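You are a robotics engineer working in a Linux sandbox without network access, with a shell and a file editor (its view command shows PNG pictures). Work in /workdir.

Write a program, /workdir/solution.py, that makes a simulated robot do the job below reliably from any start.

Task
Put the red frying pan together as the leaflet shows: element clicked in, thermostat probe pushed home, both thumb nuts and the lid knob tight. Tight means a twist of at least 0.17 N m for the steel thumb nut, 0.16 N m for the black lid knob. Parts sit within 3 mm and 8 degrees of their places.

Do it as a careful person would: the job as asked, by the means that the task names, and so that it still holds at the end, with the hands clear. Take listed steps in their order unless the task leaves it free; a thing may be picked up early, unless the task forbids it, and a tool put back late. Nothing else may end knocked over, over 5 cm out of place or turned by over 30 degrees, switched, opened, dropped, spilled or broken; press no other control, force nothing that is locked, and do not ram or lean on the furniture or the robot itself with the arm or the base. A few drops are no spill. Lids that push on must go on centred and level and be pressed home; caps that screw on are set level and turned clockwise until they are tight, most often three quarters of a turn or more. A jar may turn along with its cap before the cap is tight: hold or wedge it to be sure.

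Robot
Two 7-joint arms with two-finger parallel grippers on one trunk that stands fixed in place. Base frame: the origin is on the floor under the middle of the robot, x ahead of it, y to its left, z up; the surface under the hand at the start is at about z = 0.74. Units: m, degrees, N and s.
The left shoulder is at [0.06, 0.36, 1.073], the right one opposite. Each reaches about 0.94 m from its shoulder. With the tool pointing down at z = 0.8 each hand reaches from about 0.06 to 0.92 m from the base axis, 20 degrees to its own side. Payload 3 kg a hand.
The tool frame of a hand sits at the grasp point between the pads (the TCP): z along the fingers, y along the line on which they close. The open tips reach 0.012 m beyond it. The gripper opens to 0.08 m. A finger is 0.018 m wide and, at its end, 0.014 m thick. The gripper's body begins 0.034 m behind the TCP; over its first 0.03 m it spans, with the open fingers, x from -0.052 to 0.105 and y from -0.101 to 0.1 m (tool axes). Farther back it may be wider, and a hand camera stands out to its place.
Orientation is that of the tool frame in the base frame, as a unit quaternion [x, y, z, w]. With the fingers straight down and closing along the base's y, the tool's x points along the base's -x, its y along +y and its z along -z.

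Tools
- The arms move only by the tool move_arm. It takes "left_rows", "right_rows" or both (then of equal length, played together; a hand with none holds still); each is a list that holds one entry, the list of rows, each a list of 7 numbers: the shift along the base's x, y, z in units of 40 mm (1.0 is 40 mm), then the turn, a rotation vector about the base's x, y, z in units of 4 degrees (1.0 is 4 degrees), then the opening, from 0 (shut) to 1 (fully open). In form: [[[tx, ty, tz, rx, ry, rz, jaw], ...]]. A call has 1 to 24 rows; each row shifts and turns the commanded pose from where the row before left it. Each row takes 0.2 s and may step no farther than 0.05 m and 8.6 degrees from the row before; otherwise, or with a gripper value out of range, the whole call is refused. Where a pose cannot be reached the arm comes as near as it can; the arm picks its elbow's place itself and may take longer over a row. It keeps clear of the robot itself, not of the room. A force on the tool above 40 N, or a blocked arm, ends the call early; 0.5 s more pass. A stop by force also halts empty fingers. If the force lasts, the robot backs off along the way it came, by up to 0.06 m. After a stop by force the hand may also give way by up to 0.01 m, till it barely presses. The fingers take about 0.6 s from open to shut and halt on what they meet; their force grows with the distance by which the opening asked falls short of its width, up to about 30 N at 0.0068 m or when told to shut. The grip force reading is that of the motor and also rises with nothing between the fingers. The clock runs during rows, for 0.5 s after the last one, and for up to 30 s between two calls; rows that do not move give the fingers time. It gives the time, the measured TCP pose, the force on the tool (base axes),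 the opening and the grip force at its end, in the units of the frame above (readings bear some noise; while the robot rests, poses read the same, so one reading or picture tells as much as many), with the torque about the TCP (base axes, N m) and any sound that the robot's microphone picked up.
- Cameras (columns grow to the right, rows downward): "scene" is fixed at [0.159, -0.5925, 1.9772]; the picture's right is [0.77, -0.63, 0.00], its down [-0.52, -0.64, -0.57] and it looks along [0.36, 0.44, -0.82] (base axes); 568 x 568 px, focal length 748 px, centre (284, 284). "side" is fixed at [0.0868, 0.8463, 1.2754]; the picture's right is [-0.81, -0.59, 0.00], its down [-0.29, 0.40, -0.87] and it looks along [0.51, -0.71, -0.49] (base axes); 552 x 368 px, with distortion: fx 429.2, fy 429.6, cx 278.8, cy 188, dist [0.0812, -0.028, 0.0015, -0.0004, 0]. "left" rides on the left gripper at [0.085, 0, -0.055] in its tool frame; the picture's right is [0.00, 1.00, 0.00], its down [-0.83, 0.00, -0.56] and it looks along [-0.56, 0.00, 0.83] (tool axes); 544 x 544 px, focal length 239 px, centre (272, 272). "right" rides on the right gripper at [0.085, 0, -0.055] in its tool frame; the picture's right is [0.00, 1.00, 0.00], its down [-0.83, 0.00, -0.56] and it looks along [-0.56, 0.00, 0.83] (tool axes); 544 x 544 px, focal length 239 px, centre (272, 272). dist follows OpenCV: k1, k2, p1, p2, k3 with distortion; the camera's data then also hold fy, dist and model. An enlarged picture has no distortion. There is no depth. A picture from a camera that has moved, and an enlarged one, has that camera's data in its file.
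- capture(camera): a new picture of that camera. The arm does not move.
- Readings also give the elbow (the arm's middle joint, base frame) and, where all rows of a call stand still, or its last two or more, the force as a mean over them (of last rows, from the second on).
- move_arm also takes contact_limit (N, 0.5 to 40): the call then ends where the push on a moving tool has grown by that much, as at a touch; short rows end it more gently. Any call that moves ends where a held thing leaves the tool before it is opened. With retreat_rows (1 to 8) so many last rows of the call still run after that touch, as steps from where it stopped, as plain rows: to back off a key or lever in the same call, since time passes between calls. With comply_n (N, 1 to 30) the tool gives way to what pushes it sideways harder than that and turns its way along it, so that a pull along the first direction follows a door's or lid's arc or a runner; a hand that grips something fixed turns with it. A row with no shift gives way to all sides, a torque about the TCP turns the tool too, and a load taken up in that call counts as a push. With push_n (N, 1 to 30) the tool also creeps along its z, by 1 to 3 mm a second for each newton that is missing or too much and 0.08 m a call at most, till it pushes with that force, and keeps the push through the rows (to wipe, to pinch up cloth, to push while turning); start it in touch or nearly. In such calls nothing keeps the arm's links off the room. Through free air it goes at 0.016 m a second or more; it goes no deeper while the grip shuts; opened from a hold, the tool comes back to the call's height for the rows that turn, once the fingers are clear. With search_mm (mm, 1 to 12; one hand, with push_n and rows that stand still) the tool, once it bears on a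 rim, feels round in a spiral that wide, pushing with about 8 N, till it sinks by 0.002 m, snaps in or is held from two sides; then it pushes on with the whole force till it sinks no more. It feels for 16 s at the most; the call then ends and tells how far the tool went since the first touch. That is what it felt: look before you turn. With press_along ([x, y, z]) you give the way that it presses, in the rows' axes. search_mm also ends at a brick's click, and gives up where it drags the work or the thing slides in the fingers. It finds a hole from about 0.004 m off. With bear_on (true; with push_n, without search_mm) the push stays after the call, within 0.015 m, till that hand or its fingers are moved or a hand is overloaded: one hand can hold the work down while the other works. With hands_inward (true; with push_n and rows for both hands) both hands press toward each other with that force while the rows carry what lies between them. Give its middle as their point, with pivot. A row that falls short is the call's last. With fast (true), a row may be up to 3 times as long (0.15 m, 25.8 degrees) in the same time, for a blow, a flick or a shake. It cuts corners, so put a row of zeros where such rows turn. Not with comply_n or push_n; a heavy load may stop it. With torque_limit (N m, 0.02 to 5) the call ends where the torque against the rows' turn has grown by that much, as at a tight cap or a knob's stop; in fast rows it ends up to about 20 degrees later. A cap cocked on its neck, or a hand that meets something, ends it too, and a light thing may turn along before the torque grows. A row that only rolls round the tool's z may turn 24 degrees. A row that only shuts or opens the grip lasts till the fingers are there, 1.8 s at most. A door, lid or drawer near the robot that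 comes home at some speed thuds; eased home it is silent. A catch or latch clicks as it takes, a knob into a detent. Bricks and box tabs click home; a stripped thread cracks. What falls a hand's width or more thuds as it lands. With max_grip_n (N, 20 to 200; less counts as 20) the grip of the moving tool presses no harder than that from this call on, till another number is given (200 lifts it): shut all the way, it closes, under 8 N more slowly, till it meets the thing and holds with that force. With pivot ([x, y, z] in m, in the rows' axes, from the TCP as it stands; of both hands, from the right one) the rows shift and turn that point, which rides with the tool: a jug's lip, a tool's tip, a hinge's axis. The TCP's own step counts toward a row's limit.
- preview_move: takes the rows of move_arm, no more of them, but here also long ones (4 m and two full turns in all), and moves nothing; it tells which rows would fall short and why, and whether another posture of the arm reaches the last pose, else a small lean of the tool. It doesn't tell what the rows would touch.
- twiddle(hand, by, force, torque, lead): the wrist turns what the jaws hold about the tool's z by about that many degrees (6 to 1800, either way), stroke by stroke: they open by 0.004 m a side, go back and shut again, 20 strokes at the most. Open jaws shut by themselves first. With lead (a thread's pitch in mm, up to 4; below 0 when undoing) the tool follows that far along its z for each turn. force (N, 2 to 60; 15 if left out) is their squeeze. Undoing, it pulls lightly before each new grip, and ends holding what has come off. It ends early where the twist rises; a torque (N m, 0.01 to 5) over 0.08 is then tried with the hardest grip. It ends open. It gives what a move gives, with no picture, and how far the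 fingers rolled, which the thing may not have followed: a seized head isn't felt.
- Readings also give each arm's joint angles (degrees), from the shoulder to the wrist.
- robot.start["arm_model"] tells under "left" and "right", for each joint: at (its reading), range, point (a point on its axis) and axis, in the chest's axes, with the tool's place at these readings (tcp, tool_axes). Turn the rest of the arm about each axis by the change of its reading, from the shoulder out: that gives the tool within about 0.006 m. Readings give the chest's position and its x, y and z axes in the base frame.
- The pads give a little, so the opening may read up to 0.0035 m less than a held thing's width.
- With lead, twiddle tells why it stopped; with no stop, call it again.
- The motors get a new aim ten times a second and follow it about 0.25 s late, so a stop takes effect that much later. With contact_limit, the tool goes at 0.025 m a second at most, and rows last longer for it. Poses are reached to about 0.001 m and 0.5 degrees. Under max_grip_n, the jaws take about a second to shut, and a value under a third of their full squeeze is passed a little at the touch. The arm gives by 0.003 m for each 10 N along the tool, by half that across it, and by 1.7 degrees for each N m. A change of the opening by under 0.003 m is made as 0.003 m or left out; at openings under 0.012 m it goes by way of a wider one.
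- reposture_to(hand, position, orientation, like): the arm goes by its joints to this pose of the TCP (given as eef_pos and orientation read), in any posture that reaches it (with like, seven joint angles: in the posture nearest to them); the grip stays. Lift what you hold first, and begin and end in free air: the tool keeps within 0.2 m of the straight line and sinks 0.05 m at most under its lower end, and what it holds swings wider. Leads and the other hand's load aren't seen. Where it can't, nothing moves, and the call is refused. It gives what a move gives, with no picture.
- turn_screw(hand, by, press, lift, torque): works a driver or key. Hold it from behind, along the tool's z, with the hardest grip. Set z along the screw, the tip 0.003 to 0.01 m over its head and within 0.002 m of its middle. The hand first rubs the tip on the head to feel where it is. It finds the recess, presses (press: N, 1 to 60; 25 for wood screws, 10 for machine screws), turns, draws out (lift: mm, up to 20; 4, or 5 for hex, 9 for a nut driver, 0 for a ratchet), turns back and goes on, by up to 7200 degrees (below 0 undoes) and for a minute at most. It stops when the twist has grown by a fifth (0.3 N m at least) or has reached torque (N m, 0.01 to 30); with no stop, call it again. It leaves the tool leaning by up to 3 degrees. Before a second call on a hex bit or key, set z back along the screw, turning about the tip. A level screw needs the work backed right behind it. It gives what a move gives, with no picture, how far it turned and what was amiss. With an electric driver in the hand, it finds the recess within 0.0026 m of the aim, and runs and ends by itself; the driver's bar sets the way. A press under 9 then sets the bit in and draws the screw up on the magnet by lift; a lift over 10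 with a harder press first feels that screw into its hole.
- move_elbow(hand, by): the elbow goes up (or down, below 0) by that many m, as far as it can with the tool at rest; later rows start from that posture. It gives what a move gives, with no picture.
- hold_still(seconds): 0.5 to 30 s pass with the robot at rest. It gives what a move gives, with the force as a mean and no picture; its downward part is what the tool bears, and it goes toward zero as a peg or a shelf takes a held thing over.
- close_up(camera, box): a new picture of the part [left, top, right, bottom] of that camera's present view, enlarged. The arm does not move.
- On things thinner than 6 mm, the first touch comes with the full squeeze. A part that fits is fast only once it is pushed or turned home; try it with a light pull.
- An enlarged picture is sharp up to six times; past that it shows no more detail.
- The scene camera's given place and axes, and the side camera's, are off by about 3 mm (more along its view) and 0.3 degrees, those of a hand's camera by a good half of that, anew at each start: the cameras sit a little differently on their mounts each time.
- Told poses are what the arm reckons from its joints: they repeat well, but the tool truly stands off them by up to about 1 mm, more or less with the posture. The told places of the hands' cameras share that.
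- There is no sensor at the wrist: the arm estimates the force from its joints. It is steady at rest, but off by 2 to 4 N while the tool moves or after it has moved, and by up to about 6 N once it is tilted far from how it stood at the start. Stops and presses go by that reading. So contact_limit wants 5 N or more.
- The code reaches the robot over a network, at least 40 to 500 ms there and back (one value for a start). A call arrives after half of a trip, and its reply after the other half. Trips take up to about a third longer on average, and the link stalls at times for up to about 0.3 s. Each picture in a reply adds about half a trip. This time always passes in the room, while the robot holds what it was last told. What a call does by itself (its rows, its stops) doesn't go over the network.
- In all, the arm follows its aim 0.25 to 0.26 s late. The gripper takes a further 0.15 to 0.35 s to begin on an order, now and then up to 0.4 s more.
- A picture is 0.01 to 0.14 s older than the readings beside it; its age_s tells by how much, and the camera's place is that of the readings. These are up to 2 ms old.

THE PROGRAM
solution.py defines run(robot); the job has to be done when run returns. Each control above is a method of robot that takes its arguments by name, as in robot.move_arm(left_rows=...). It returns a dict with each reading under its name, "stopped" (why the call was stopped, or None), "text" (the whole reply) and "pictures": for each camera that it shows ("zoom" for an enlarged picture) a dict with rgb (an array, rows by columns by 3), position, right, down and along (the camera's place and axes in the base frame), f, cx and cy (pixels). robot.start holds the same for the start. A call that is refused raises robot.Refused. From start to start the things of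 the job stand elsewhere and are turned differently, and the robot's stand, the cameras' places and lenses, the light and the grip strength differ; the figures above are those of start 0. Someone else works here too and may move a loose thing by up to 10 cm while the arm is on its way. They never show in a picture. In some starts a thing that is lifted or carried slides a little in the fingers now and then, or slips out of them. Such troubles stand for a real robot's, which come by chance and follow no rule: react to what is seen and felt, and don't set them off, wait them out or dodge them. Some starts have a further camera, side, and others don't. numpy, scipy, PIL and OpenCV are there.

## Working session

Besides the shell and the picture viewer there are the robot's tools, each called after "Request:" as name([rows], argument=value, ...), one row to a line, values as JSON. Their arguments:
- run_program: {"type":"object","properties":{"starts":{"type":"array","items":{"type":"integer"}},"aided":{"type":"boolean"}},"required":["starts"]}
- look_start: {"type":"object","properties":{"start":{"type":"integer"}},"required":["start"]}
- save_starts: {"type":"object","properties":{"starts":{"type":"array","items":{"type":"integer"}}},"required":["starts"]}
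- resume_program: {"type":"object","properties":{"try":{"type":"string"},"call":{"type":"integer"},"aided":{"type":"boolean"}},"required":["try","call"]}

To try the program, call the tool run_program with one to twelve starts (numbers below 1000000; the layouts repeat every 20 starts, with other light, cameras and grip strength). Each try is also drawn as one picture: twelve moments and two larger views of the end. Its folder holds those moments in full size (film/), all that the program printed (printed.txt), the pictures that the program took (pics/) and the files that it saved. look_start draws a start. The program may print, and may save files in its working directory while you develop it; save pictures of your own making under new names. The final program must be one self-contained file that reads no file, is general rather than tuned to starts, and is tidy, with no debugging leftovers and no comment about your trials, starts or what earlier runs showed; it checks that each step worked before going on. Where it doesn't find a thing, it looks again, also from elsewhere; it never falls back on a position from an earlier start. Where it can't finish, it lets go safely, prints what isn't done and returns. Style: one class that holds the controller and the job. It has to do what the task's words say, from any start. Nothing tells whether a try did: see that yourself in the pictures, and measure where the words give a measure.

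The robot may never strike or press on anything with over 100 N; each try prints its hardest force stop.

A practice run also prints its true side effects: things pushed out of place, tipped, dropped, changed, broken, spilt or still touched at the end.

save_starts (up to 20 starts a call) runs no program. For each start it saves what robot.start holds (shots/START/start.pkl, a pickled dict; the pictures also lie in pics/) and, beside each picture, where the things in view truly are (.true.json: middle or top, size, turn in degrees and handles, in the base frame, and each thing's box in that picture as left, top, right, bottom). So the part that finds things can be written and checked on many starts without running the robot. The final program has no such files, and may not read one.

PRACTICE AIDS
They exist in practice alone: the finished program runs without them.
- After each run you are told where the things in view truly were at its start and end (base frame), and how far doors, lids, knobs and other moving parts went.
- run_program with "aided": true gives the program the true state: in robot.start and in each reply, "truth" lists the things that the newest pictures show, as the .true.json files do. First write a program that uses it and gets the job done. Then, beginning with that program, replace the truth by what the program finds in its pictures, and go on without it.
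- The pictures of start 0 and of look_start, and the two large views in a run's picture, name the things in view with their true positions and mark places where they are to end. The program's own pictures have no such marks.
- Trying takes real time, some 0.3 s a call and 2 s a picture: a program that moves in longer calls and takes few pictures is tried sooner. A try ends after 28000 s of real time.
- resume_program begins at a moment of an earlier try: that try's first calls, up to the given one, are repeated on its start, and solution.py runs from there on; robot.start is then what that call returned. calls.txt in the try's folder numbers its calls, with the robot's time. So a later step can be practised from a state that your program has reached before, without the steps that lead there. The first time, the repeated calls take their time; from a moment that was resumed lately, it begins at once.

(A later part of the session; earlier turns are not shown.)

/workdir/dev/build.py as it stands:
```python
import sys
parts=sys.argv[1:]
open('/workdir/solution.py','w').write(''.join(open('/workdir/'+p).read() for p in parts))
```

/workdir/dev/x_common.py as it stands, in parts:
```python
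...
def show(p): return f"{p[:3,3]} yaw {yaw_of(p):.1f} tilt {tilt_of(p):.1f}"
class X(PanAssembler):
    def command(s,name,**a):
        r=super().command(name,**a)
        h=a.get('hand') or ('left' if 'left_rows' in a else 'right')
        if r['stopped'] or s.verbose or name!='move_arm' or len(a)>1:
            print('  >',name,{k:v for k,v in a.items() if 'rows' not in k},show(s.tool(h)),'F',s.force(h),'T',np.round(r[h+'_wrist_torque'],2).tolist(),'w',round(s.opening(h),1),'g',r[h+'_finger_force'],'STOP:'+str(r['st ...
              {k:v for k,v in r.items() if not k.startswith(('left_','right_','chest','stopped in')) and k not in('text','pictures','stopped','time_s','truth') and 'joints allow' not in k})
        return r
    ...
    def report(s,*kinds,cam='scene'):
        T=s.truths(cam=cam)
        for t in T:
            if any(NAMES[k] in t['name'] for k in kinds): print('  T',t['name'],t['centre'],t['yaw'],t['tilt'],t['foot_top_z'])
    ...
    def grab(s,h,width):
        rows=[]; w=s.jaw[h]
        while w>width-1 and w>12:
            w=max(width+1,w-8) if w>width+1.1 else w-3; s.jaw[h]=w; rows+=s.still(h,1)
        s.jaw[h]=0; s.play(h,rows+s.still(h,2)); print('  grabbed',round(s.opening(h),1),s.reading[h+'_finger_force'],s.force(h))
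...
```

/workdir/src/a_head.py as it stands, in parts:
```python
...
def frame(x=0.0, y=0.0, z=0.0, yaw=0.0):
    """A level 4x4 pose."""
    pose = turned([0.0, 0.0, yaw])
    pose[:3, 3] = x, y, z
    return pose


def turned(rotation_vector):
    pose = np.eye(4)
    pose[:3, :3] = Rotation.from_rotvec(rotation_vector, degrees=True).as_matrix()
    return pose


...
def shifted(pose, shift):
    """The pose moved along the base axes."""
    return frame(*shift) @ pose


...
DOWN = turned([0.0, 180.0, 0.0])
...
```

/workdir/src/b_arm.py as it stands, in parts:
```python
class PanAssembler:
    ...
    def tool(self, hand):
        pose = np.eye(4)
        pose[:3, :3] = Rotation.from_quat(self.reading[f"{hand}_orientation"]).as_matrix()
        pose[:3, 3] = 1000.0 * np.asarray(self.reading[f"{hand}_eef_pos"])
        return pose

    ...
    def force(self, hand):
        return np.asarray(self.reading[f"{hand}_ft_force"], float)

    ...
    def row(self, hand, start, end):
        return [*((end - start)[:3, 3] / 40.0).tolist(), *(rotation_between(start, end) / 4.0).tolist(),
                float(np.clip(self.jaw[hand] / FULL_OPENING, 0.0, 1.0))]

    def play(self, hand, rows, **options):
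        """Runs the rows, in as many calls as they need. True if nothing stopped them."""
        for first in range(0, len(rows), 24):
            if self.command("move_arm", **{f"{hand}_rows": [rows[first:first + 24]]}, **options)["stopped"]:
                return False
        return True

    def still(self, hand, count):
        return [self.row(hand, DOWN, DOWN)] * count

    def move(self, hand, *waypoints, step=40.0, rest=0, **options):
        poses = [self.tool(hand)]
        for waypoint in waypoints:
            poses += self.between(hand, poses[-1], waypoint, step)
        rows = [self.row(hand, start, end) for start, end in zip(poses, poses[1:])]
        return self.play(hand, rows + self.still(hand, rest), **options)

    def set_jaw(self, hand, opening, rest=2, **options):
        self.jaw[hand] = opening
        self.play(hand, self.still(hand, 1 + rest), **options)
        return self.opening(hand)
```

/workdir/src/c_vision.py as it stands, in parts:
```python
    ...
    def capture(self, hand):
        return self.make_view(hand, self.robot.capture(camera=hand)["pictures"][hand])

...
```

```bash
cd /workdir; head -22 runs/019_start9/printed.txt | cut -c1-520
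```

```text
[ 300.2  519.5 1120.6] yaw -0.1 tilt 0.1
120 45 {'every row is in reach': '', 'truth': [{'name': 'frying pan stand', 'centre': [0.524, 0.076, 0.783], 'size': [0.188, 0.263, 0.085], 'yaw': -91.0, 'tilt': 0, 'foot_top_z': [0.74, 0.825]}, {'name': 'red pan', 'centre': [0.562, 0.075, 0.826], 'size': [0.25, 0.173, 0.056], 'yaw': -91.0, 'tilt': 0, 'foot_top_z': [0.798, 0.854]}, {'name': 'side handle', 'centre': [0.56, -0.056, 0.829], 'size': [0.07, 0.061, 0.026], 'yaw': -91.0, 'tilt': 0, 'foot_top_z': [0.816, 0.842]}, {'name': 'side handle', 'centre': [0.564, 0
120 60 {'every row is in reach': '', 'truth': [{'name': 'frying pan stand', 'centre': [0.524, 0.076, 0.783], 'size': [0.188, 0.263, 0.085], 'yaw': -91.0, 'tilt': 0, 'foot_top_z': [0.74, 0.825]}, {'name': 'red pan', 'centre': [0.562, 0.075, 0.826], 'size': [0.25, 0.173, 0.056], 'yaw': -91.0, 'tilt': 0, 'foot_top_z': [0.798, 0.854]}, {'name': 'side handle', 'centre': [0.56, -0.056, 0.829], 'size': [0.07, 0.061, 0.026], 'yaw': -91.0, 'tilt': 0, 'foot_top_z': [0.816, 0.842]}, {'name': 'side handle', 'centre': [0.564, 0
140 45 {'every row is in reach': '', 'truth': [{'name': 'frying pan stand', 'centre': [0.524, 0.076, 0.783], 'size': [0.188, 0.263, 0.085], 'yaw': -91.0, 'tilt': 0, 'foot_top_z': [0.74, 0.825]}, {'name': 'red pan', 'centre': [0.562, 0.075, 0.826], 'size': [0.25, 0.173, 0.056], 'yaw': -91.0, 'tilt': 0, 'foot_top_z': [0.798, 0.854]}, {'name': 'side handle', 'centre': [0.56, -0.056, 0.829], 'size': [0.07, 0.061, 0.026], 'yaw': -91.0, 'tilt': 0, 'foot_top_z': [0.816, 0.842]}, {'name': 'side handle', 'centre': [0.564, 0
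140 60 {'left hand would fall short': 'row 2, 3 (row 2: joint 2, 4 at its end (1 is at the shoulder); short by 0.193 m and 35.0 degrees; another posture of the arm reaches the last pose)', 'truth': [{'name': 'frying pan stand', 'centre': [0.524, 0.076, 0.783], 'size': [0.188, 0.263, 0.085], 'yaw': -91.0, 'tilt': 0, 'foot_top_z': [0.74, 0.825]}, {'name': 'red pan', 'centre': [0.562, 0.075, 0.826], 'size': [0.25, 0.173, 0.056], 'yaw': -91.0, 'tilt': 0, 'foot_top_z': [0.798, 0.854]}, {'name': 'side handle', 'centre': 
160 45 {'every row is in reach': '', 'truth': [{'name': 'frying pan stand', 'centre': [0.524, 0.076, 0.783], 'size': [0.188, 0.263, 0.085], 'yaw': -91.0, 'tilt': 0, 'foot_top_z': [0.74, 0.825]}, {'name': 'red pan', 'centre': [0.562, 0.075, 0.826], 'size': [0.25, 0.173, 0.056], 'yaw': -91.0, 'tilt': 0, 'foot_top_z': [0.798, 0.854]}, {'name': 'side handle', 'centre': [0.56, -0.056, 0.829], 'size': [0.07, 0.061, 0.026], 'yaw': -91.0, 'tilt': 0, 'foot_top_z': [0.816, 0.842]}, {'name': 'side handle', 'centre': [0.564, 0
160 60 {'left hand would fall short': 'row 1, 2, 3, 4 (row 1: joint 2, 4 at its end (1 is at the shoulder); short by 0.032 m and 5.0 degrees; another posture of the arm reaches the last pose)', 'truth': [{'name': 'frying pan stand', 'centre': [0.524, 0.076, 0.783], 'size': [0.188, 0.263, 0.085], 'yaw': -91.0, 'tilt': 0, 'foot_top_z': [0.74, 0.825]}, {'name': 'red pan', 'centre': [0.562, 0.075, 0.826], 'size': [0.25, 0.173, 0.056], 'yaw': -91.0, 'tilt': 0, 'foot_top_z': [0.798, 0.854]}, {'name': 'side handle', 'cent
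180 45 {'left hand would fall short': 'row 2, 3 (row 2: the arm would meet the other arm; short by 0.048 m and 5.0 degrees; another posture of the arm reaches the last pose)', 'truth': [{'name': 'frying pan stand', 'centre': [0.524, 0.076, 0.783], 'size': [0.188, 0.263, 0.085], 'yaw': -91.0, 'tilt': 0, 'foot_top_z': [0.74, 0.825]}, {'name': 'red pan', 'centre': [0.562, 0.075, 0.826], 'size': [0.25, 0.173, 0.056], 'yaw': -91.0, 'tilt': 0, 'foot_top_z': [0.798, 0.854]}, {'name': 'side handle', 'centre': [0.56, -0.056
180 60 {'left hand would fall short': 'row 1, 2, 3, 4 (row 1: joint 2, 4 at its end (1 is at the shoulder); short by 0.035 m and 4.0 degrees; another posture of the arm reaches the last pose)', 'truth': [{'name': 'frying pan stand', 'centre': [0.524, 0.076, 0.783], 'size': [0.188, 0.263, 0.085], 'yaw': -91.0, 'tilt': 0, 'foot_top_z': [0.74, 0.825]}, {'name': 'red pan', 'centre': [0.562, 0.075, 0.826], 'size': [0.25, 0.173, 0.056], 'yaw': -91.0, 'tilt': 0, 'foot_top_z': [0.798, 0.854]}, {'name': 'side handle', 'cent
200 45 {'left hand would fall short': 'row 2, 3, 4 (row 2: the arm would meet the other arm; short by 0.179 m and 16.0 degrees; another posture of the arm reaches the last pose)', 'truth': [{'name': 'frying pan stand', 'centre': [0.524, 0.076, 0.783], 'size': [0.188, 0.263, 0.085], 'yaw': -91.0, 'tilt': 0, 'foot_top_z': [0.74, 0.825]}, {'name': 'red pan', 'centre': [0.562, 0.075, 0.826], 'size': [0.25, 0.173, 0.056], 'yaw': -91.0, 'tilt': 0, 'foot_top_z': [0.798, 0.854]}, {'name': 'side handle', 'centre': [0.56, -0
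200 60 {'every row is in reach': '', 'truth': [{'name': 'frying pan stand', 'centre': [0.524, 0.076, 0.783], 'size': [0.188, 0.263, 0.085], 'yaw': -91.0, 'tilt': 0, 'foot_top_z': [0.74, 0.825]}, {'name': 'red pan', 'centre': [0.562, 0.075, 0.826], 'size': [0.25, 0.173, 0.056], 'yaw': -91.0, 'tilt': 0, 'foot_top_z': [0.798, 0.854]}, {'name': 'side handle', 'centre': [0.56, -0.056, 0.829], 'size': [0.07, 0.061, 0.026], 'yaw': -91.0, 'tilt': 0, 'foot_top_z': [0.816, 0.842]}, {'name': 'side handle', 'centre': [0.564, 0
220 45 {'left hand would fall short': 'row 2, 3, 4 (row 2: the arm would meet the other arm; short by 0.249 m and 26.0 degrees; another posture of the arm reaches the last pose)', 'truth': [{'name': 'frying pan stand', 'centre': [0.524, 0.076, 0.783], 'size': [0.188, 0.263, 0.085], 'yaw': -91.0, 'tilt': 0, 'foot_top_z': [0.74, 0.825]}, {'name': 'red pan', 'centre': [0.562, 0.075, 0.826], 'size': [0.25, 0.173, 0.056], 'yaw': -91.0, 'tilt': 0, 'foot_top_z': [0.798, 0.854]}, {'name': 'side handle', 'centre': [0.56, -0
220 60 {'left hand would fall short': 'row 2, 3, 4 (row 2: the arm would meet the other arm; short by 0.245 m and 30.0 degrees; another posture of the arm reaches the last pose)', 'truth': [{'name': 'frying pan stand', 'centre': [0.524, 0.076, 0.783], 'size': [0.188, 0.263, 0.085], 'yaw': -91.0, 'tilt': 0, 'foot_top_z': [0.74, 0.825]}, {'name': 'red pan', 'centre': [0.562, 0.075, 0.826], 'size': [0.25, 0.173, 0.056], 'yaw': -91.0, 'tilt': 0, 'foot_top_z': [0.798, 0.854]}, {'name': 'side handle', 'centre': [0.56, -0
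left hand would fall short: row 2, 3, 4 (row 2: the arm would meet the other arm; short by 0.245 m and 30.0 degrees; another posture of the arm reaches the last pose)
  > move_arm {} [ 376.6  340.5 1038.7] yaw -20.8 tilt 31.0 F [-2.   0.2  0.4] T [0.1, -0.1, 0.26] w 0.0 g 27.9  {'left hand out of reach, approached as far as the arm can': 'row 6 (row 6: joint 2, 4 at its end (1 is at the shoulder); short by 0.009 m and 2.0 degrees)'}
[-60.2, -98.4, 54.1, 173.5, 85.0, 93.3, -71.4] [-0.0413, 0.049, 1.0749]
  > move_arm {} [ 381.8  332.9 1034.3] yaw -21.7 tilt 32.0 F [-0.7  0.5  0.1] T [0.08, 0.02, 0.04] w 0.0 g 28.3  {'left hand out of reach, approached as far as the arm can': 'row 1 (row 1: joint 2, 4 at its end (1 is at the shoulder); short by 0.01 m and 1.0 degrees)'}
[-59.0, -98.7, 56.2, 173.8, 88.1, 92.8, -71.3] [-0.0451, 0.051, 1.0701] [496.5 130.5 873.8] yaw -40.0 tilt 60.0
  > move_arm {'contact_limit': 6} [ 388.1  324.5 1028.4] yaw -22.2 tilt 32.9 F [-0.9  1.2 -1.1] T [-0.1, -0.05, 0.15] w 0.0 g 28.6  {'left hand out of reach, approached as far as the arm can': 'row 5 (row 5: joint 2, 4 at its end (1 is at the shoulder); short by 0.004 m and 1.0 degrees)'}
  > move_arm {'contact_limit': 6} [ 397.3  313.1 1016.9] yaw -23.4 tilt 34.0 F [ 0.8 -0.3 -1. ] T [0.11, 0.06, 0.28] w 0.0 g 27.8  {'left hand out of reach, approached as far as the arm can': 'row 7 (row 7: joint 4 at its end (1 is at the shoulder); short by 0.003 m and 1.0 degrees)'}
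  > move_arm {'contact_limit': 6} [426.3 262.2 973.3] yaw -28.5 tilt 40.9 F [-2.4  0.7 -0.1] T [0.01, -0.05, 0.3] w 0.0 g 27.7  {}
  > move_arm {'contact_limit': 6} [454.9 212.  930.1] yaw -32.7 tilt 47.5 F [ 0.3  1.  -0.6] T [0.02, 0.22, 0.31] w 0.0 g 28.1  {}
```

View /workdir/runs/019_start9/film.png

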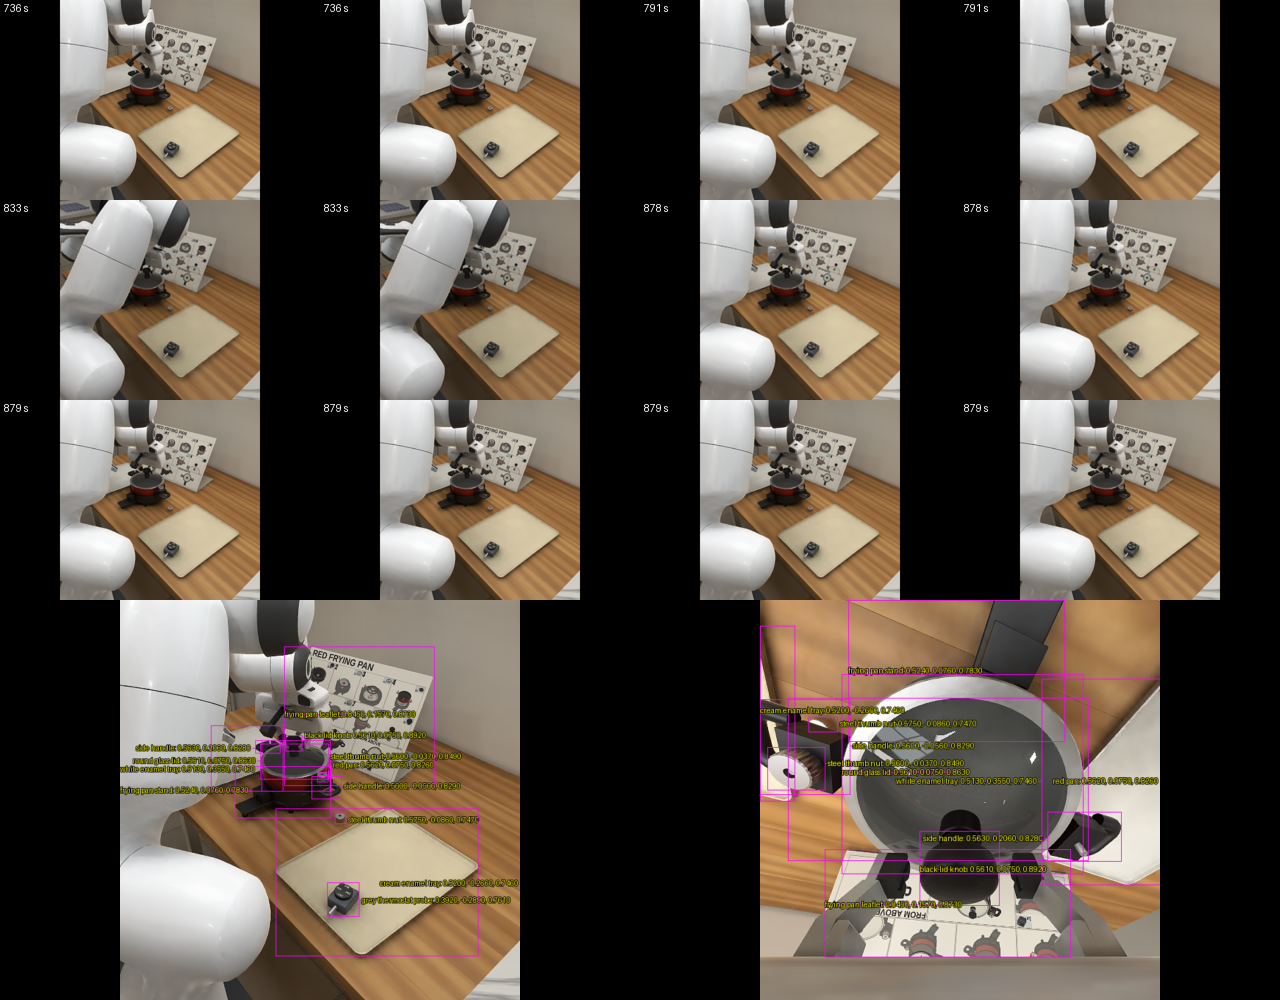

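```bash
cd /workdir; cat > dev/x9.py <<'E'
def brace(c,direction,lean,up=0):
    return frame(c[0],c[1],848+up,direction+180)@frame(-82,0,0)@turned([0,-lean,0])@DOWN@frame(-9,0,-12)
def run(robot):
    s=X(robot); h='left'; s.jaw['right']=58
    c=(562.3,75.3); d=120; L=45
    s.jaw[h]=0; s.verbose=True
    J=lambda:print(s.reading['left_joint angles'],s.reading['left_elbow'])
    s.move(h,frame(*c,900,d+180)@frame(-300,0,0)@DOWN,rest=2); J()
    s.move(h,brace(c,d,L,12),step=20,rest=2); J(); print(show(brace(c,d,L,12)))
    s.move(h,brace(c,d,L,-4),step=3,contact_limit=6)
    s.play(h,s.still(h,6),push_n=15,press_along=[0,0,-1],bear_on=True); s.report('lid','knob','pan',cam='right')
    for by,t in ((-200,None),(720,.25)):
        r=s.command('twiddle',hand='right',by=by,lead=float(np.sign(by)),**({'torque':t} if t else {})); s.report('lid','knob','pan',cam='right'); print(r['left_ft_force'],r['left_eef_pos'])
    s.robot.capture(camera='scene'); s.robot.capture(camera='left')
E
python3 dev/build.py src/a_head.py src/b_arm.py src/c_vision.py dev/x_common.py dev/x9.py
```

```text
(no output)
```

Request:
resume_program(try="016_start9", call=255, aided=true)

```text
start 9: the program ran to its end; ended at 925 s after 11 calls; force stops 1, the hardest at 77 N; side effects: none; picture: runs/020_start9/film.png
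truly, at the start (base frame, m): frying pan stand middle [0.524, 0.077, 0.783], turned -91.0 degrees; reflector dish middle [0.419, 0.42, 0.752], turned -95.0 degrees; red pan middle [0.588, 0.351, 0.772], turned -95.0 degrees; side handle middle [0.477, -0.18, 0.755], turned -91.0 degrees; side handle middle [0.399, -0.178, 0.755], turned -91.0 degrees; round glass lid middle [0.594, -0.306, 0.77], turned -91.0 degrees; grey thermostat probe middle [0.392, -0.289, 0.761], turned 105.0 degrees; heating element middle [0.416, 0.287, 0.755], turned -95.0 degrees; steel thumb nut middle [0.741, -0.203, 0.747], turned 167.0 degrees; steel thumb nut middle [0.575, -0.086, 0.747], turned 45.0 degrees; black lid knob middle [0.366, -0.372, 0.759], turned 96.0 degrees; frying pan leaflet middle [0.845, 0.157, 0.873], turned -80.0 degrees; white enamel tray middle [0.512, 0.357, 0.746], turned -95.0 degrees; cream enamel tray middle [0.52, -0.266, 0.746], turned -91.0 degrees
truly, at the end (base frame, m): frying pan stand middle [0.526, 0.075, 0.783], turned -90.0 degrees; red pan middle [0.564, 0.075, 0.826], turned -90.0 degrees; side handle middle [0.564, -0.056, 0.829], turned -90.0 degrees; side handle middle [0.564, 0.207, 0.828], turned 90.0 degrees; round glass lid middle [0.564, 0.075, 0.863], turned 170.0 degrees; grey thermostat probe middle [0.392, -0.289, 0.761], turned 105.0 degrees; steel thumb nut middle [0.564, -0.037, 0.849], turned 162.0 degrees; steel thumb nut middle [0.575, -0.086, 0.747], turned 45.0 degrees; black lid knob middle [0.564, 0.075, 0.892], turned 12.0 degrees; white enamel tray middle [0.513, 0.355, 0.746], turned -94.0 degrees; frying pan leaflet middle [0.845, 0.157, 0.873], turned -80.0 degrees; cream enamel tray middle [0.52, -0.266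, 0.746], turned -91.0 degrees
  > move_arm {} [411.4 335.7 900. ] yaw -60.1 tilt 0.3 F [-1.5 -0.1  0.1] T [0.03, -0.12, -0.01] w 0.0 g 27.7  {}
[22.4, -15.1, -20.9, 164.4, -10.5, 30.0, -48.9] [0.064, 0.3901, 1.3982]
  > move_arm {} [521.2 148.4 875.2] yaw -60.1 tilt 44.6 F [-0.6  0.1 -0.7] T [-0.04, 0.13, 0.08] w 0.0 g 28.1  {}
[57.6, 12.8, -34.8, 141.5, 110.7, 32.8, -136.9] [0.1731, 0.27, 1.3661]
[520.2 148.2 874.8] yaw -60.0 tilt 45.0
  > move_arm {'contact_limit': 6} [520.2 148.4 862.1] yaw -60.2 tilt 45.1 F [-1.4  1.6  0.5] T [-0.01, 0.04, 0.14] w 0.0 g 28.4 STOP:w 6 (left hand): the force on the tool changed by as much as was asked; the c {}
  > move_arm {'push_n': 15, 'press_along': [0, 0, -1], 'bear_on': True} [521.  147.4 862.2] yaw -60.3 tilt 45.4 F [-1.9  1.8  0.1] T [-0.1, -0.08, 0.16] w 0.0 g 0.1 STOP:w 4 (left hand): the force on the tool passed its limit at 77 N (the readings {'stops so far': '1, the hardest at 77 N'}
  T red pan [0.563, 0.075, 0.826] -91.0 0 [0.798, 0.854]
  T round glass lid [0.563, 0.075, 0.863] -104.0 0 [0.837, 0.889]
  T black lid knob [0.563, 0.075, 0.892] 98.0 0 [0.877, 0.907]
  > twiddle {'hand': 'right', 'by': -200, 'lead': -1.0} [563.6  76.  906.7] yaw -179.5 tilt 0.5 F [-0.4 -0.4  0.1] T [0.13, 0.09, 0.04] w 80.0 g 0.0  {'stops so far': '1, the hardest at 77 N', 'fingers rolled': -200.0, 'strokes': 5}
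  T red pan [0.564, 0.075, 0.826] -89.0 0 [0.798, 0.854]
  T round glass lid [0.564, 0.075, 0.863] 15.0 0 [0.837, 0.889]
  T black lid knob [0.564, 0.075, 0.893] -24.0 0 [0.878, 0.908]
[-2.3, 0.3, 0.0] [0.5206, 0.1479, 0.8624]
  > twiddle {'hand': 'right', 'by': 720, 'lead': 1.0, 'torque': 0.25} [563.7  74.5 906.5] yaw -146.5 tilt 1.4 F [ 0.2 -0.4 -0.5] T [0.22, 0.08, 0.06] w 79.6 g 0.1 STOP:the wrist rose to the torque asked for {'stops so far': '1, the hardest at 77 N', 'fingers rolled': 301.0, 'strokes': 8}
  T red pan [0.564, 0.075, 0.826] -90.0 0 [0.798, 0.854]
  T round glass lid [0.564, 0.075, 0.863] 170.0 0 [0.837, 0.889]
  T black lid knob [0.564, 0.075, 0.892] 12.0 0 [0.877, 0.907]
[-0.2, 1.2, -2.2] [0.5206, 0.1479, 0.8623]
```

```bash
cd /workdir; ls runs/020_start9/pics | tail -12; ls runs/020_start9/film; tail -12 runs/020_start9/calls.txt
```

```text
315_right.json
315_right.png
318_right.json
318_right.png
321_right.json
321_right.png
322_scene.json
322_scene.png
323_left.json
323_left.png
00_736s.png
01_736s.png
02_791s.png
03_791s.png
04_855s.png
05_855s.png
06_923s.png
07_923s.png
08_924s.png
09_924s.png
10_925s.png
11_925s.png
255 791.2 s twiddle
256 794.1 s move_arm
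257 797.5 s move_arm
258 799.8 s move_arm
259 801.4 s move_arm
260 801.8 s capture
261 855.4 s twiddle
262 855.9 s capture
263 922.7 s twiddle
264 923.0 s capture
265 923.7 s capture
266 924.3 s capture
```

View /workdir/runs/020_start9/film.png

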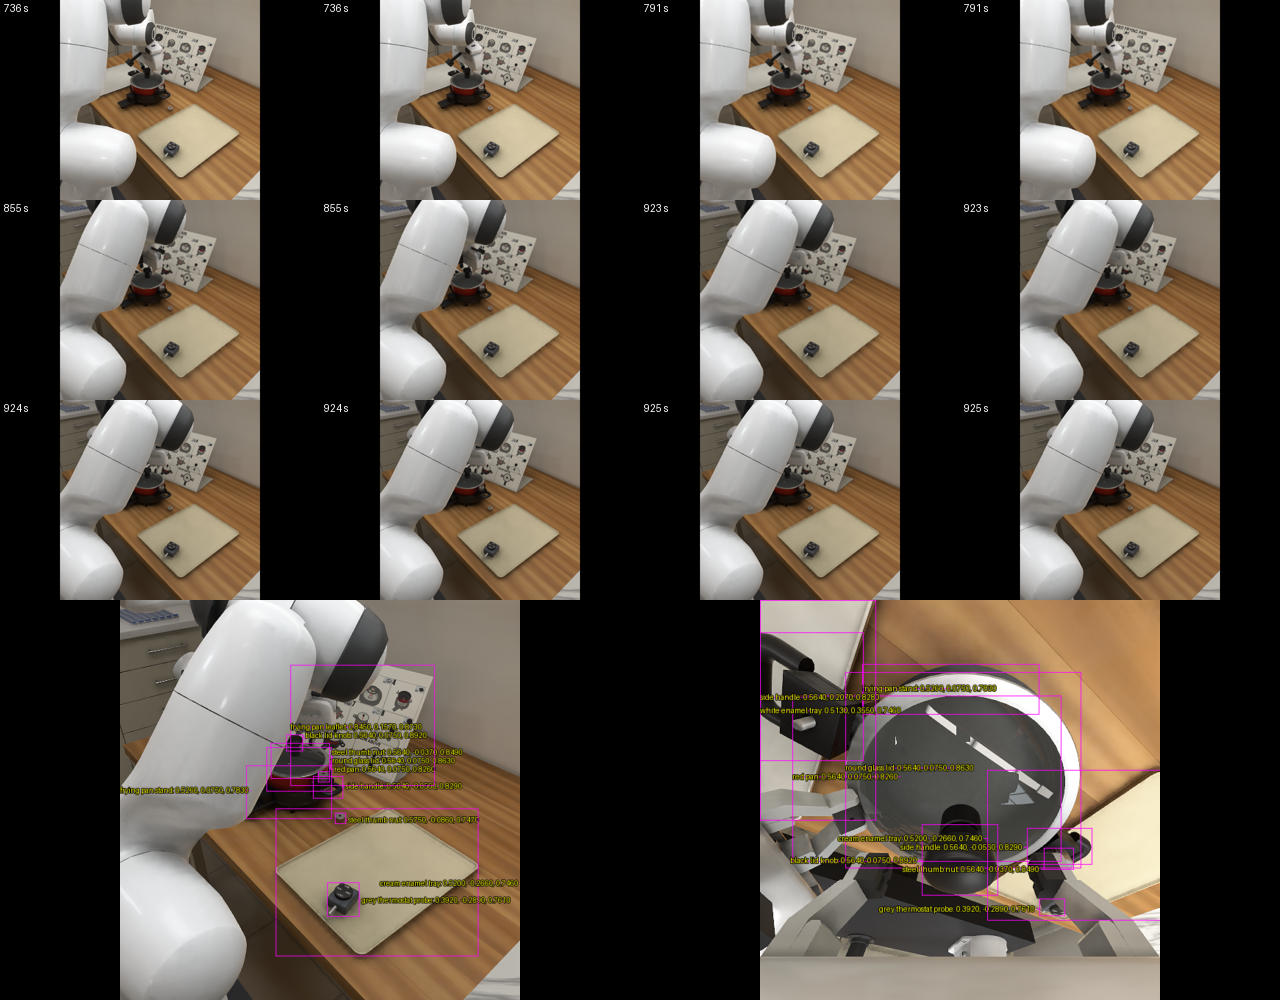

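```bash
cd /workdir; python3 - <<'E'
import cv2,numpy as np
p='runs/020_start9/pics/'
a=cv2.imread(p+'322_scene.png'); a=cv2.resize(a[130:330,130:330],(544,544),interpolation=cv2.INTER_CUBIC)
cv2.imwrite('pics/tmp.png',np.hstack([cv2.imread(p+'315_right.png'),a,cv2.imread(p+'323_left.png')]))
E
```

```text
(no output)
```

View /workdir/pics/tmp.png

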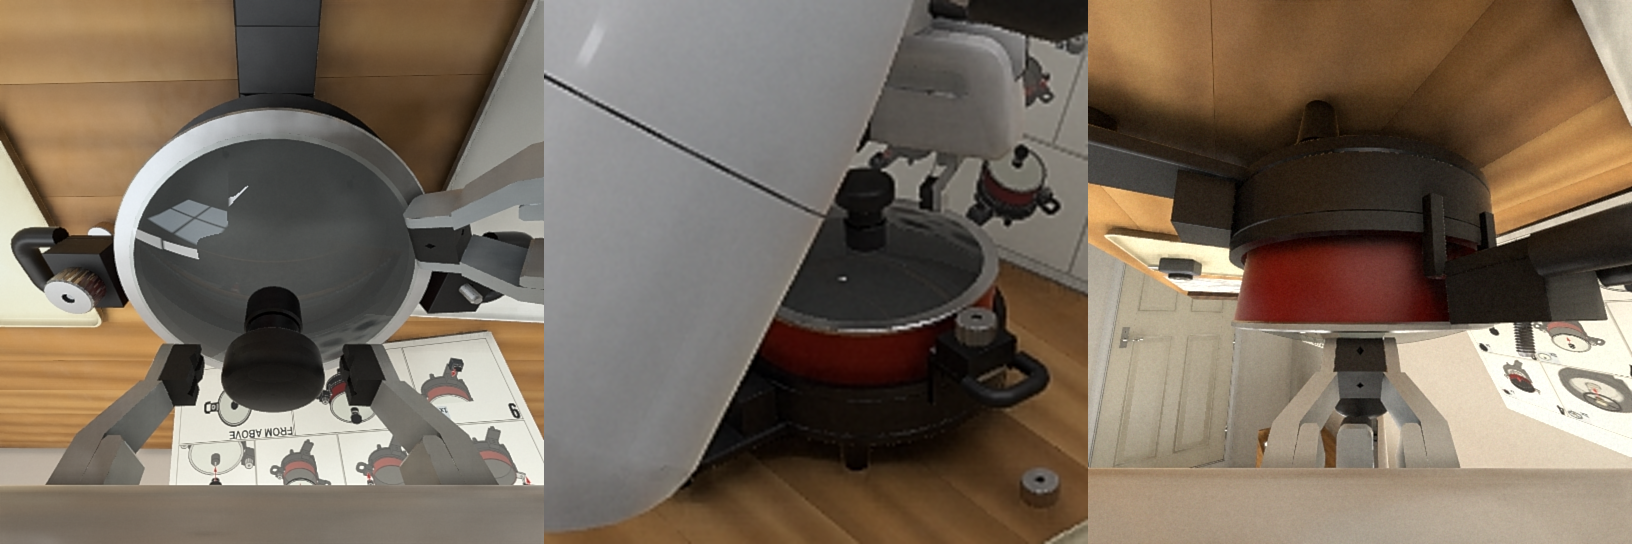

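```bash
cd /workdir; grep -a "^down2\|^zero\|^push\|^hold\|^up" runs/006_start9/printed.txt | tail -11 | cut -c1-110; cat > dev/x9.py <<'E'
def brace(c,direction,lean,up=0):
    return frame(c[0],c[1],848+up,direction+180)@frame(-80,0,0)@turned([0,-lean,0])@DOWN@frame(-9,0,-12)
def run(robot):
    s=X(robot); h='left'; s.jaw['right']=54; A='right'
    c=(562.3,75.3); d=125; L=45
    at=lambda a:frame(*c,903,d+a)@DOWN
    s.move(A,at(25),rest=2)
    s.jaw[h]=16; s.verbose=True
    s.move(h,frame(*c,900,d+180)@frame(-300,0,0)@DOWN,rest=2)
    s.move(h,brace(c,d,L,12),step=20,rest=2)
    s.move(h,brace(c,d,L,-4),step=3,contact_limit=6)
    f0=s.force(h)
    for i in range(6):
        s.move(h,shifted(s.tool(h),[0,0,-1]),rest=2)
        if s.force(h)[2]-f0[2]>12: break
    s.verbose=False; s.report('lid','knob','pan',cam=A)
    for t in (0.1,0.15,0.2,0.25,0.3,0.3,0.4,0.5,0.7,1.0,1.4):
        s.set_jaw(A,50,0); s.move(A,at(25),rest=1); s.grab(A,40)
        s.play(A,[s.row(A,DOWN,frame(yaw=-3)@DOWN)]*16,torque_limit=t); print('left',s.force(h)); s.report('lid','knob',cam=A)
        if 'heard' in s.reading: break
    s.set_jaw(A,50,0)
E
python3 dev/build.py src/a_head.py src/b_arm.py src/c_vision.py dev/x_common.py dev/x9.py
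```

```text
hold 32.1 [-0.1  0.3  1. ] [0. 0. 0.] [-0.4, -0.3, -0.6] None
hold 34.5 [-0.2  0.   0.5] [0. 0. 0.] [-0.5, -1.0, -1.1] None
hold 43.6 [-20.6   0.4  48.6] [0.   0.34 0.23] [-0.4, -1.0, -0.2] None
zero 44.7 [-20.6   0.4  48.6] [0.   0.34 0.23] [-0.5, -1.0, 0.0] None
down2 45.8 [-20.5   0.5  48.3] [0.23 0.23 0.34] [-1.6, -2.1, 3.2] None
zero 46.9 [-20.5   0.5  48.3] [0.34 0.34 0.34] [-1.4, -2.0, 3.0] None
zero 48.0 [-20.5   0.5  48.3] [0.34 0.34 0.34] [-1.4, -2.1, 3.0] None
down2 49.1 [-20.3   0.6  48.1] [0.46 0.34 0.46] [-3.1, -3.9, 7.0] None
push 50.5 [-20.3   0.5  47.9] [0.8  0.23 0.46] [-2.8, -3.4, 10.0] None
hold 52.4 [-20.5   0.5  47.7] [0.92 0.23 0.46] [-3.0, -3.4, 10.5] None
up 53.7 [-20.3   0.1  62. ] [ 0.23  0.23 -0.11] [-0.8, 0.2, -0.9] None
```

Request:
resume_program(try="016_start9", call=255, aided=true)

```text
start 9: the program ran to its end; ended at 931 s after 65 calls; force stops 1, the hardest at 40 N; side effects: none; picture: runs/021_start9/film.png
truly, at the start (base frame, m): frying pan stand middle [0.524, 0.077, 0.783], turned -91.0 degrees; reflector dish middle [0.419, 0.42, 0.752], turned -95.0 degrees; red pan middle [0.588, 0.351, 0.772], turned -95.0 degrees; side handle middle [0.477, -0.18, 0.755], turned -91.0 degrees; side handle middle [0.399, -0.178, 0.755], turned -91.0 degrees; round glass lid middle [0.594, -0.306, 0.77], turned -91.0 degrees; grey thermostat probe middle [0.392, -0.289, 0.761], turned 105.0 degrees; heating element middle [0.416, 0.287, 0.755], turned -95.0 degrees; steel thumb nut middle [0.741, -0.203, 0.747], turned 167.0 degrees; steel thumb nut middle [0.575, -0.086, 0.747], turned 45.0 degrees; black lid knob middle [0.366, -0.372, 0.759], turned 96.0 degrees; frying pan leaflet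 middle [0.845, 0.157, 0.873], turned -80.0 degrees; white enamel tray middle [0.512, 0.357, 0.746], turned -95.0 degrees; cream enamel tray middle [0.52, -0.266, 0.746], turned -91.0 degrees
truly, at the end (base frame, m): frying pan stand middle [0.524, 0.076, 0.783], turned -91.0 degrees; red pan middle [0.562, 0.075, 0.826], turned -90.0 degrees; side handle middle [0.561, -0.056, 0.829], turned -90.0 degrees; side handle middle [0.562, 0.205, 0.829], turned 90.0 degrees; round glass lid middle [0.562, 0.075, 0.863], turned 169.0 degrees; grey thermostat probe middle [0.392, -0.289, 0.761], turned 105.0 degrees; steel thumb nut middle [0.561, -0.037, 0.849], turned 162.0 degrees; steel thumb nut middle [0.575, -0.086, 0.747], turned 45.0 degrees; black lid knob middle [0.562, 0.075, 0.892], turned 7.0 degrees; white enamel tray middle [0.513, 0.355, 0.746], turned -94.0 degrees; frying pan leaflet middle [0.845, 0.157, 0.873], turned -80.0 degrees; cream enamel tray middle [0.52, -0.266, 0.746], turned -91.0 degrees
0 36.1 [-1.1 -0.3  0. ]
  > move_arm {'torque_limit': 0.3} [562.9  75.4 903. ] yaw 102.0 tilt 0.2 F [ 0.5 -0.7  0.9] T [0.2, 0.1, 0.17] w 38.0 g 36.5  {'stops so far': '1, the hardest at 40 N'}
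left [-0.8  1.2 -1.4]
  T round glass lid [0.562, 0.075, 0.863] 92.0 0 [0.837, 0.889]
  T black lid knob [0.562, 0.075, 0.892] -68.0 0 [0.877, 0.907]
  grabbed 38.2 35.4 [-0.2 -0.6 -0.2]
  > move_arm {'torque_limit': 0.3} [561.9  75.3 902.4] yaw 101.9 tilt 0.2 F [-0.7 -0.4 -0.2] T [0.13, 0.06, 0.09] w 38.2 g 35.5  {'stops so far': '1, the hardest at 40 N'}
left [-1.6  1.  -1.7]
  T round glass lid [0.562, 0.075, 0.863] 42.0 0 [0.837, 0.89]
  T black lid knob [0.562, 0.075, 0.893] -116.0 0 [0.878, 0.908]
  grabbed 38.2 35.5 [-0.8 -0.3 -0.2]
  > move_arm {'torque_limit': 0.4} [562.1  75.  902.4] yaw 101.9 tilt 0.3 F [-1.2  0.3 -0.2] T [0.05, 0.04, 0.1] w 38.2 g 35.8  {'stops so far': '1, the hardest at 40 N'}
left [-0.9  0.9 -1.5]
  T round glass lid [0.562, 0.075, 0.863] -7.0 0 [0.837, 0.889]
  T black lid knob [0.562, 0.075, 0.892] -163.0 0 [0.877, 0.907]
  grabbed 38.0 35.4 [-0.6  0.6 -1. ]
  > move_arm {'torque_limit': 0.5} [562.2  75.1 903.4] yaw 102.2 tilt 0.3 F [ 0.6 -1.2 -0.7] T [0.14, 0.11, 0.09] w 38.0 g 35.9  {'stops so far': '1, the hardest at 40 N'}
left [-1.   0.8 -1.5]
  T round glass lid [0.562, 0.075, 0.863] -50.0 0 [0.837, 0.889]
  T black lid knob [0.562, 0.075, 0.892] 149.0 0 [0.877, 0.907]
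  grabbed 38.2 35.6 [-1.3 -0.6  0.1]
  > move_arm {'torque_limit': 0.7} [562.   75.4 903. ] yaw 101.8 tilt 0.3 F [-1.2 -0.3 -1. ] T [0.02, 0.07, 0.08] w 38.2 g 35.9  {'stops so far': '1, the hardest at 40 N'}
left [-1.   0.4 -2.1]
  T round glass lid [0.562, 0.075, 0.863] -96.0 0 [0.837, 0.889]
  T black lid knob [0.562, 0.075, 0.892] 102.0 0 [0.877, 0.907]
  grabbed 38.0 35.7 [-1.3 -1.  -0.5]
  > move_arm {'torque_limit': 1.0} [562.   75.2 902.7] yaw 102.1 tilt 0.1 F [-1.7 -0.4 -0.8] T [0.05, 0.04, 0.09] w 38.0 g 35.7  {'stops so far': '1, the hardest at 40 N'}
left [-1.2  0.3 -1.8]
  T round glass lid [0.562, 0.075, 0.863] -141.0 0 [0.837, 0.889]
  T black lid knob [0.562, 0.075, 0.892] 55.0 0 [0.877, 0.907]
  grabbed 38.0 34.8 [-0.4 -0.3 -0.3]
  > move_arm {'torque_limit': 1.4} [562.1  74.8 903.2] yaw 102.1 tilt 0.1 F [-0.5  0.4 -0.5] T [-0.07, 0.05, 0.02] w 38.2 g 34.7  {'stops so far': '1, the hardest at 40 N'}
left [-1.3 -0.1 -0.7]
  T round glass lid [0.562, 0.075, 0.864] 169.0 0 [0.837, 0.89]
  T black lid knob [0.562, 0.075, 0.893] 7.0 0 [0.878, 0.908]
```

```bash
cd /workdir; cut -c1-230 runs/021_start9/printed.txt | sed 's/round glass//; s/black lid//; s/move_arm//' | head -34
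```

```text
  >  {} [390.5 321.4 899.5] yaw -54.9 tilt 0.1 F [-1.2  3.   0.5] T [-0.33, -0.16, -0.03] w 16.2 g 0.0  {}
  >  {} [514.9 141.9 876.3] yaw -54.9 tilt 44.9 F [-0.9  1.1 -2.8] T [-0.3, 0.0, 0.1] w 16.2 g 0.0  {}
  >  {'contact_limit': 6} [515.2 142.8 862.3] yaw -54.9 tilt 45.0 F [ 0.1  1.2 -1.1] T [-0.09, 0.05, 0.07] w 16.2 g 0.0 STOP:w 6 (left hand): the force on the tool changed by as much as was asked; the c {}
  >  {} [515.2 142.7 862.2] yaw -54.8 tilt 45.0 F [-0.1  1.1  2. ] T [-0.07, 0.03, 0.07] w 16.2 g 0.0  {}
  >  {} [514.9 142.6 862.2] yaw -54.7 tilt 45.1 F [0.6 2.3 4.9] T [-0.07, -0.02, 0.09] w 16.2 g 0.7  {}
  >  {} [515.2 142.7 862.2] yaw -54.8 tilt 45.2 F [ 1.3 -0.1  3.6] T [-0.07, 0.05, 0.08] w 16.2 g 0.1  {}
  >  {} [515.3 142.8 862.2] yaw -54.9 tilt 45.3 F [-1.9  2.1 11. ] T [-0.1, -0.01, 0.05] w 16.2 g 0.3  {}
  T red pan [0.562, 0.075, 0.826] -91.0 0 [0.798, 0.854]
  T  lid [0.562, 0.075, 0.863] -104.0 0 [0.837, 0.889]
  T  knob [0.562, 0.075, 0.892] 98.0 0 [0.877, 0.907]
  >  {} [562.4  74.9 903. ] yaw 150.0 tilt 0.2 F [-1.2 -0.4  0.8] T [0.09, -0.06, 0.04] w 42.4 g 0.1 STOP:w 2 (left hand): the force on the tool passed its limit at 40 N (the readings {'stops so far': '1, the hardest at 40
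  grabbed 42.4 0.1 [-1.2 -0.4  0.8]
  >  {'torque_limit': 0.1} [562.3  74.9 902.9] yaw 141.0 tilt 0.3 F [-0.8 -0.1  0.3] T [0.15, 0.03, 0.16] w 38.2 g 36.0 STOP:w 5 (right hand): the torque grew by the amount asked; the commanded pose is  {'stops so far': '1
left [-1.1  1.2 -2.4]
  T  lid [0.563, 0.074, 0.863] -107.0 0 [0.837, 0.89]
  T  knob [0.563, 0.074, 0.892] 93.0 0 [0.877, 0.908]
  grabbed 38.0 35.7 [-0.7 -0.9 -0.4]
  >  {'torque_limit': 0.15} [562.3  75.  903.2] yaw 102.1 tilt 0.1 F [-0.4 -0.2 -1.1] T [0.12, -0.05, 0.18] w 38.0 g 35.7  {'stops so far': '1, the hardest at 40 N'}
left [-0.5  1.5 -2.2]
  T  lid [0.562, 0.074, 0.863] -151.0 0 [0.837, 0.889]
  T  knob [0.562, 0.074, 0.892] 45.0 0 [0.877, 0.907]
  grabbed 38.0 35.6 [-0.3 -0.7  1.9]
  >  {'torque_limit': 0.2} [562.2  75.5 903.7] yaw 129.4 tilt 0.4 F [-0.3 -1.9 -0.1] T [0.27, 0.0, 0.08] w 38.0 g 35.6 STOP:w 8 (right hand): the torque grew by the amount asked; the commanded pose is  {'stops so far': '1,
left [-0.6  1.4 -1.4]
  T  lid [0.563, 0.075, 0.863] -173.0 0 [0.837, 0.89]
  T  knob [0.563, 0.075, 0.892] 26.0 0 [0.877, 0.908]
  grabbed 38.2 34.8 [-0.6 -0.7  0. ]
  >  {'torque_limit': 0.25} [562.5  75.2 902.9] yaw 102.2 tilt 0.2 F [-0.2 -0.7 -0.3] T [0.14, 0.0, 0.17] w 38.0 g 34.6  {'stops so far': '1, the hardest at 40 N'}
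left [-0.9  1.5 -1.7]
  T  lid [0.562, 0.075, 0.863] 143.0 0 [0.837, 0.889]
  T  knob [0.562, 0.075, 0.892] -20.0 0 [0.877, 0.907]
  grabbed 38.0 36.1 [-1.1 -0.3  0. ]
  >  {'torque_limit': 0.3} [562.9  75.4 903. ] yaw 102.0 tilt 0.2 F [ 0.5 -0.7  0.9] T [0.2, 0.1, 0.17] w 38.0 g 36.5  {'stops so far': '1, the hardest at 40 N'}
left [-0.8  1.2 -1.4]
```

```bash
cd /workdir; cat > dev/x9.py <<'E'
def brace(c,direction,lean,r,z):
    return frame(c[0],c[1],z,direction+180)@frame(-r,0,0)@turned([0,-lean,0])@DOWN@frame(-9,0,-12)
def run(robot):
    s=X(robot); h='left'; s.jaw['right']=54; A='right'
    c=(562.3,75.3); d=140; L=45
    at=lambda a:frame(*c,903,d+a)@DOWN
    s.move(A,at(20),rest=2)
    s.jaw[h]=16
    s.move(h,frame(*c,900,d+180)@frame(-300,0,0)@DOWN,rest=2)
    for r,z,jaw in ((80,848,16),(68,852,16),(80,848,0)):
        print('VARIANT',r,jaw); s.jaw[h]=jaw
        s.move(h,brace(c,d,L,r,z+10),step=20,rest=2); f0=s.force(h)
        s.move(h,brace(c,d,L,r,z-5),step=3,contact_limit=6)
        for i in range(6):
            ok=s.move(h,shifted(s.tool(h),[0,0,-1]),rest=2)
            out=[]
            for k in range(4):
                ok=ok and s.play(h,s.still(h,1)); out.append(s.force(h)-f0)
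            print(i,s.tool(h)[:3,3],*out)
            if not ok: break
        s.report('lid','pan',cam=A)
        s.move(h,shifted(s.tool(h),[0,0,16]),step=10)
E
python3 dev/build.py src/a_head.py src/b_arm.py src/c_vision.py dev/x_common.py dev/x9.py
```

```text
(no output)
```

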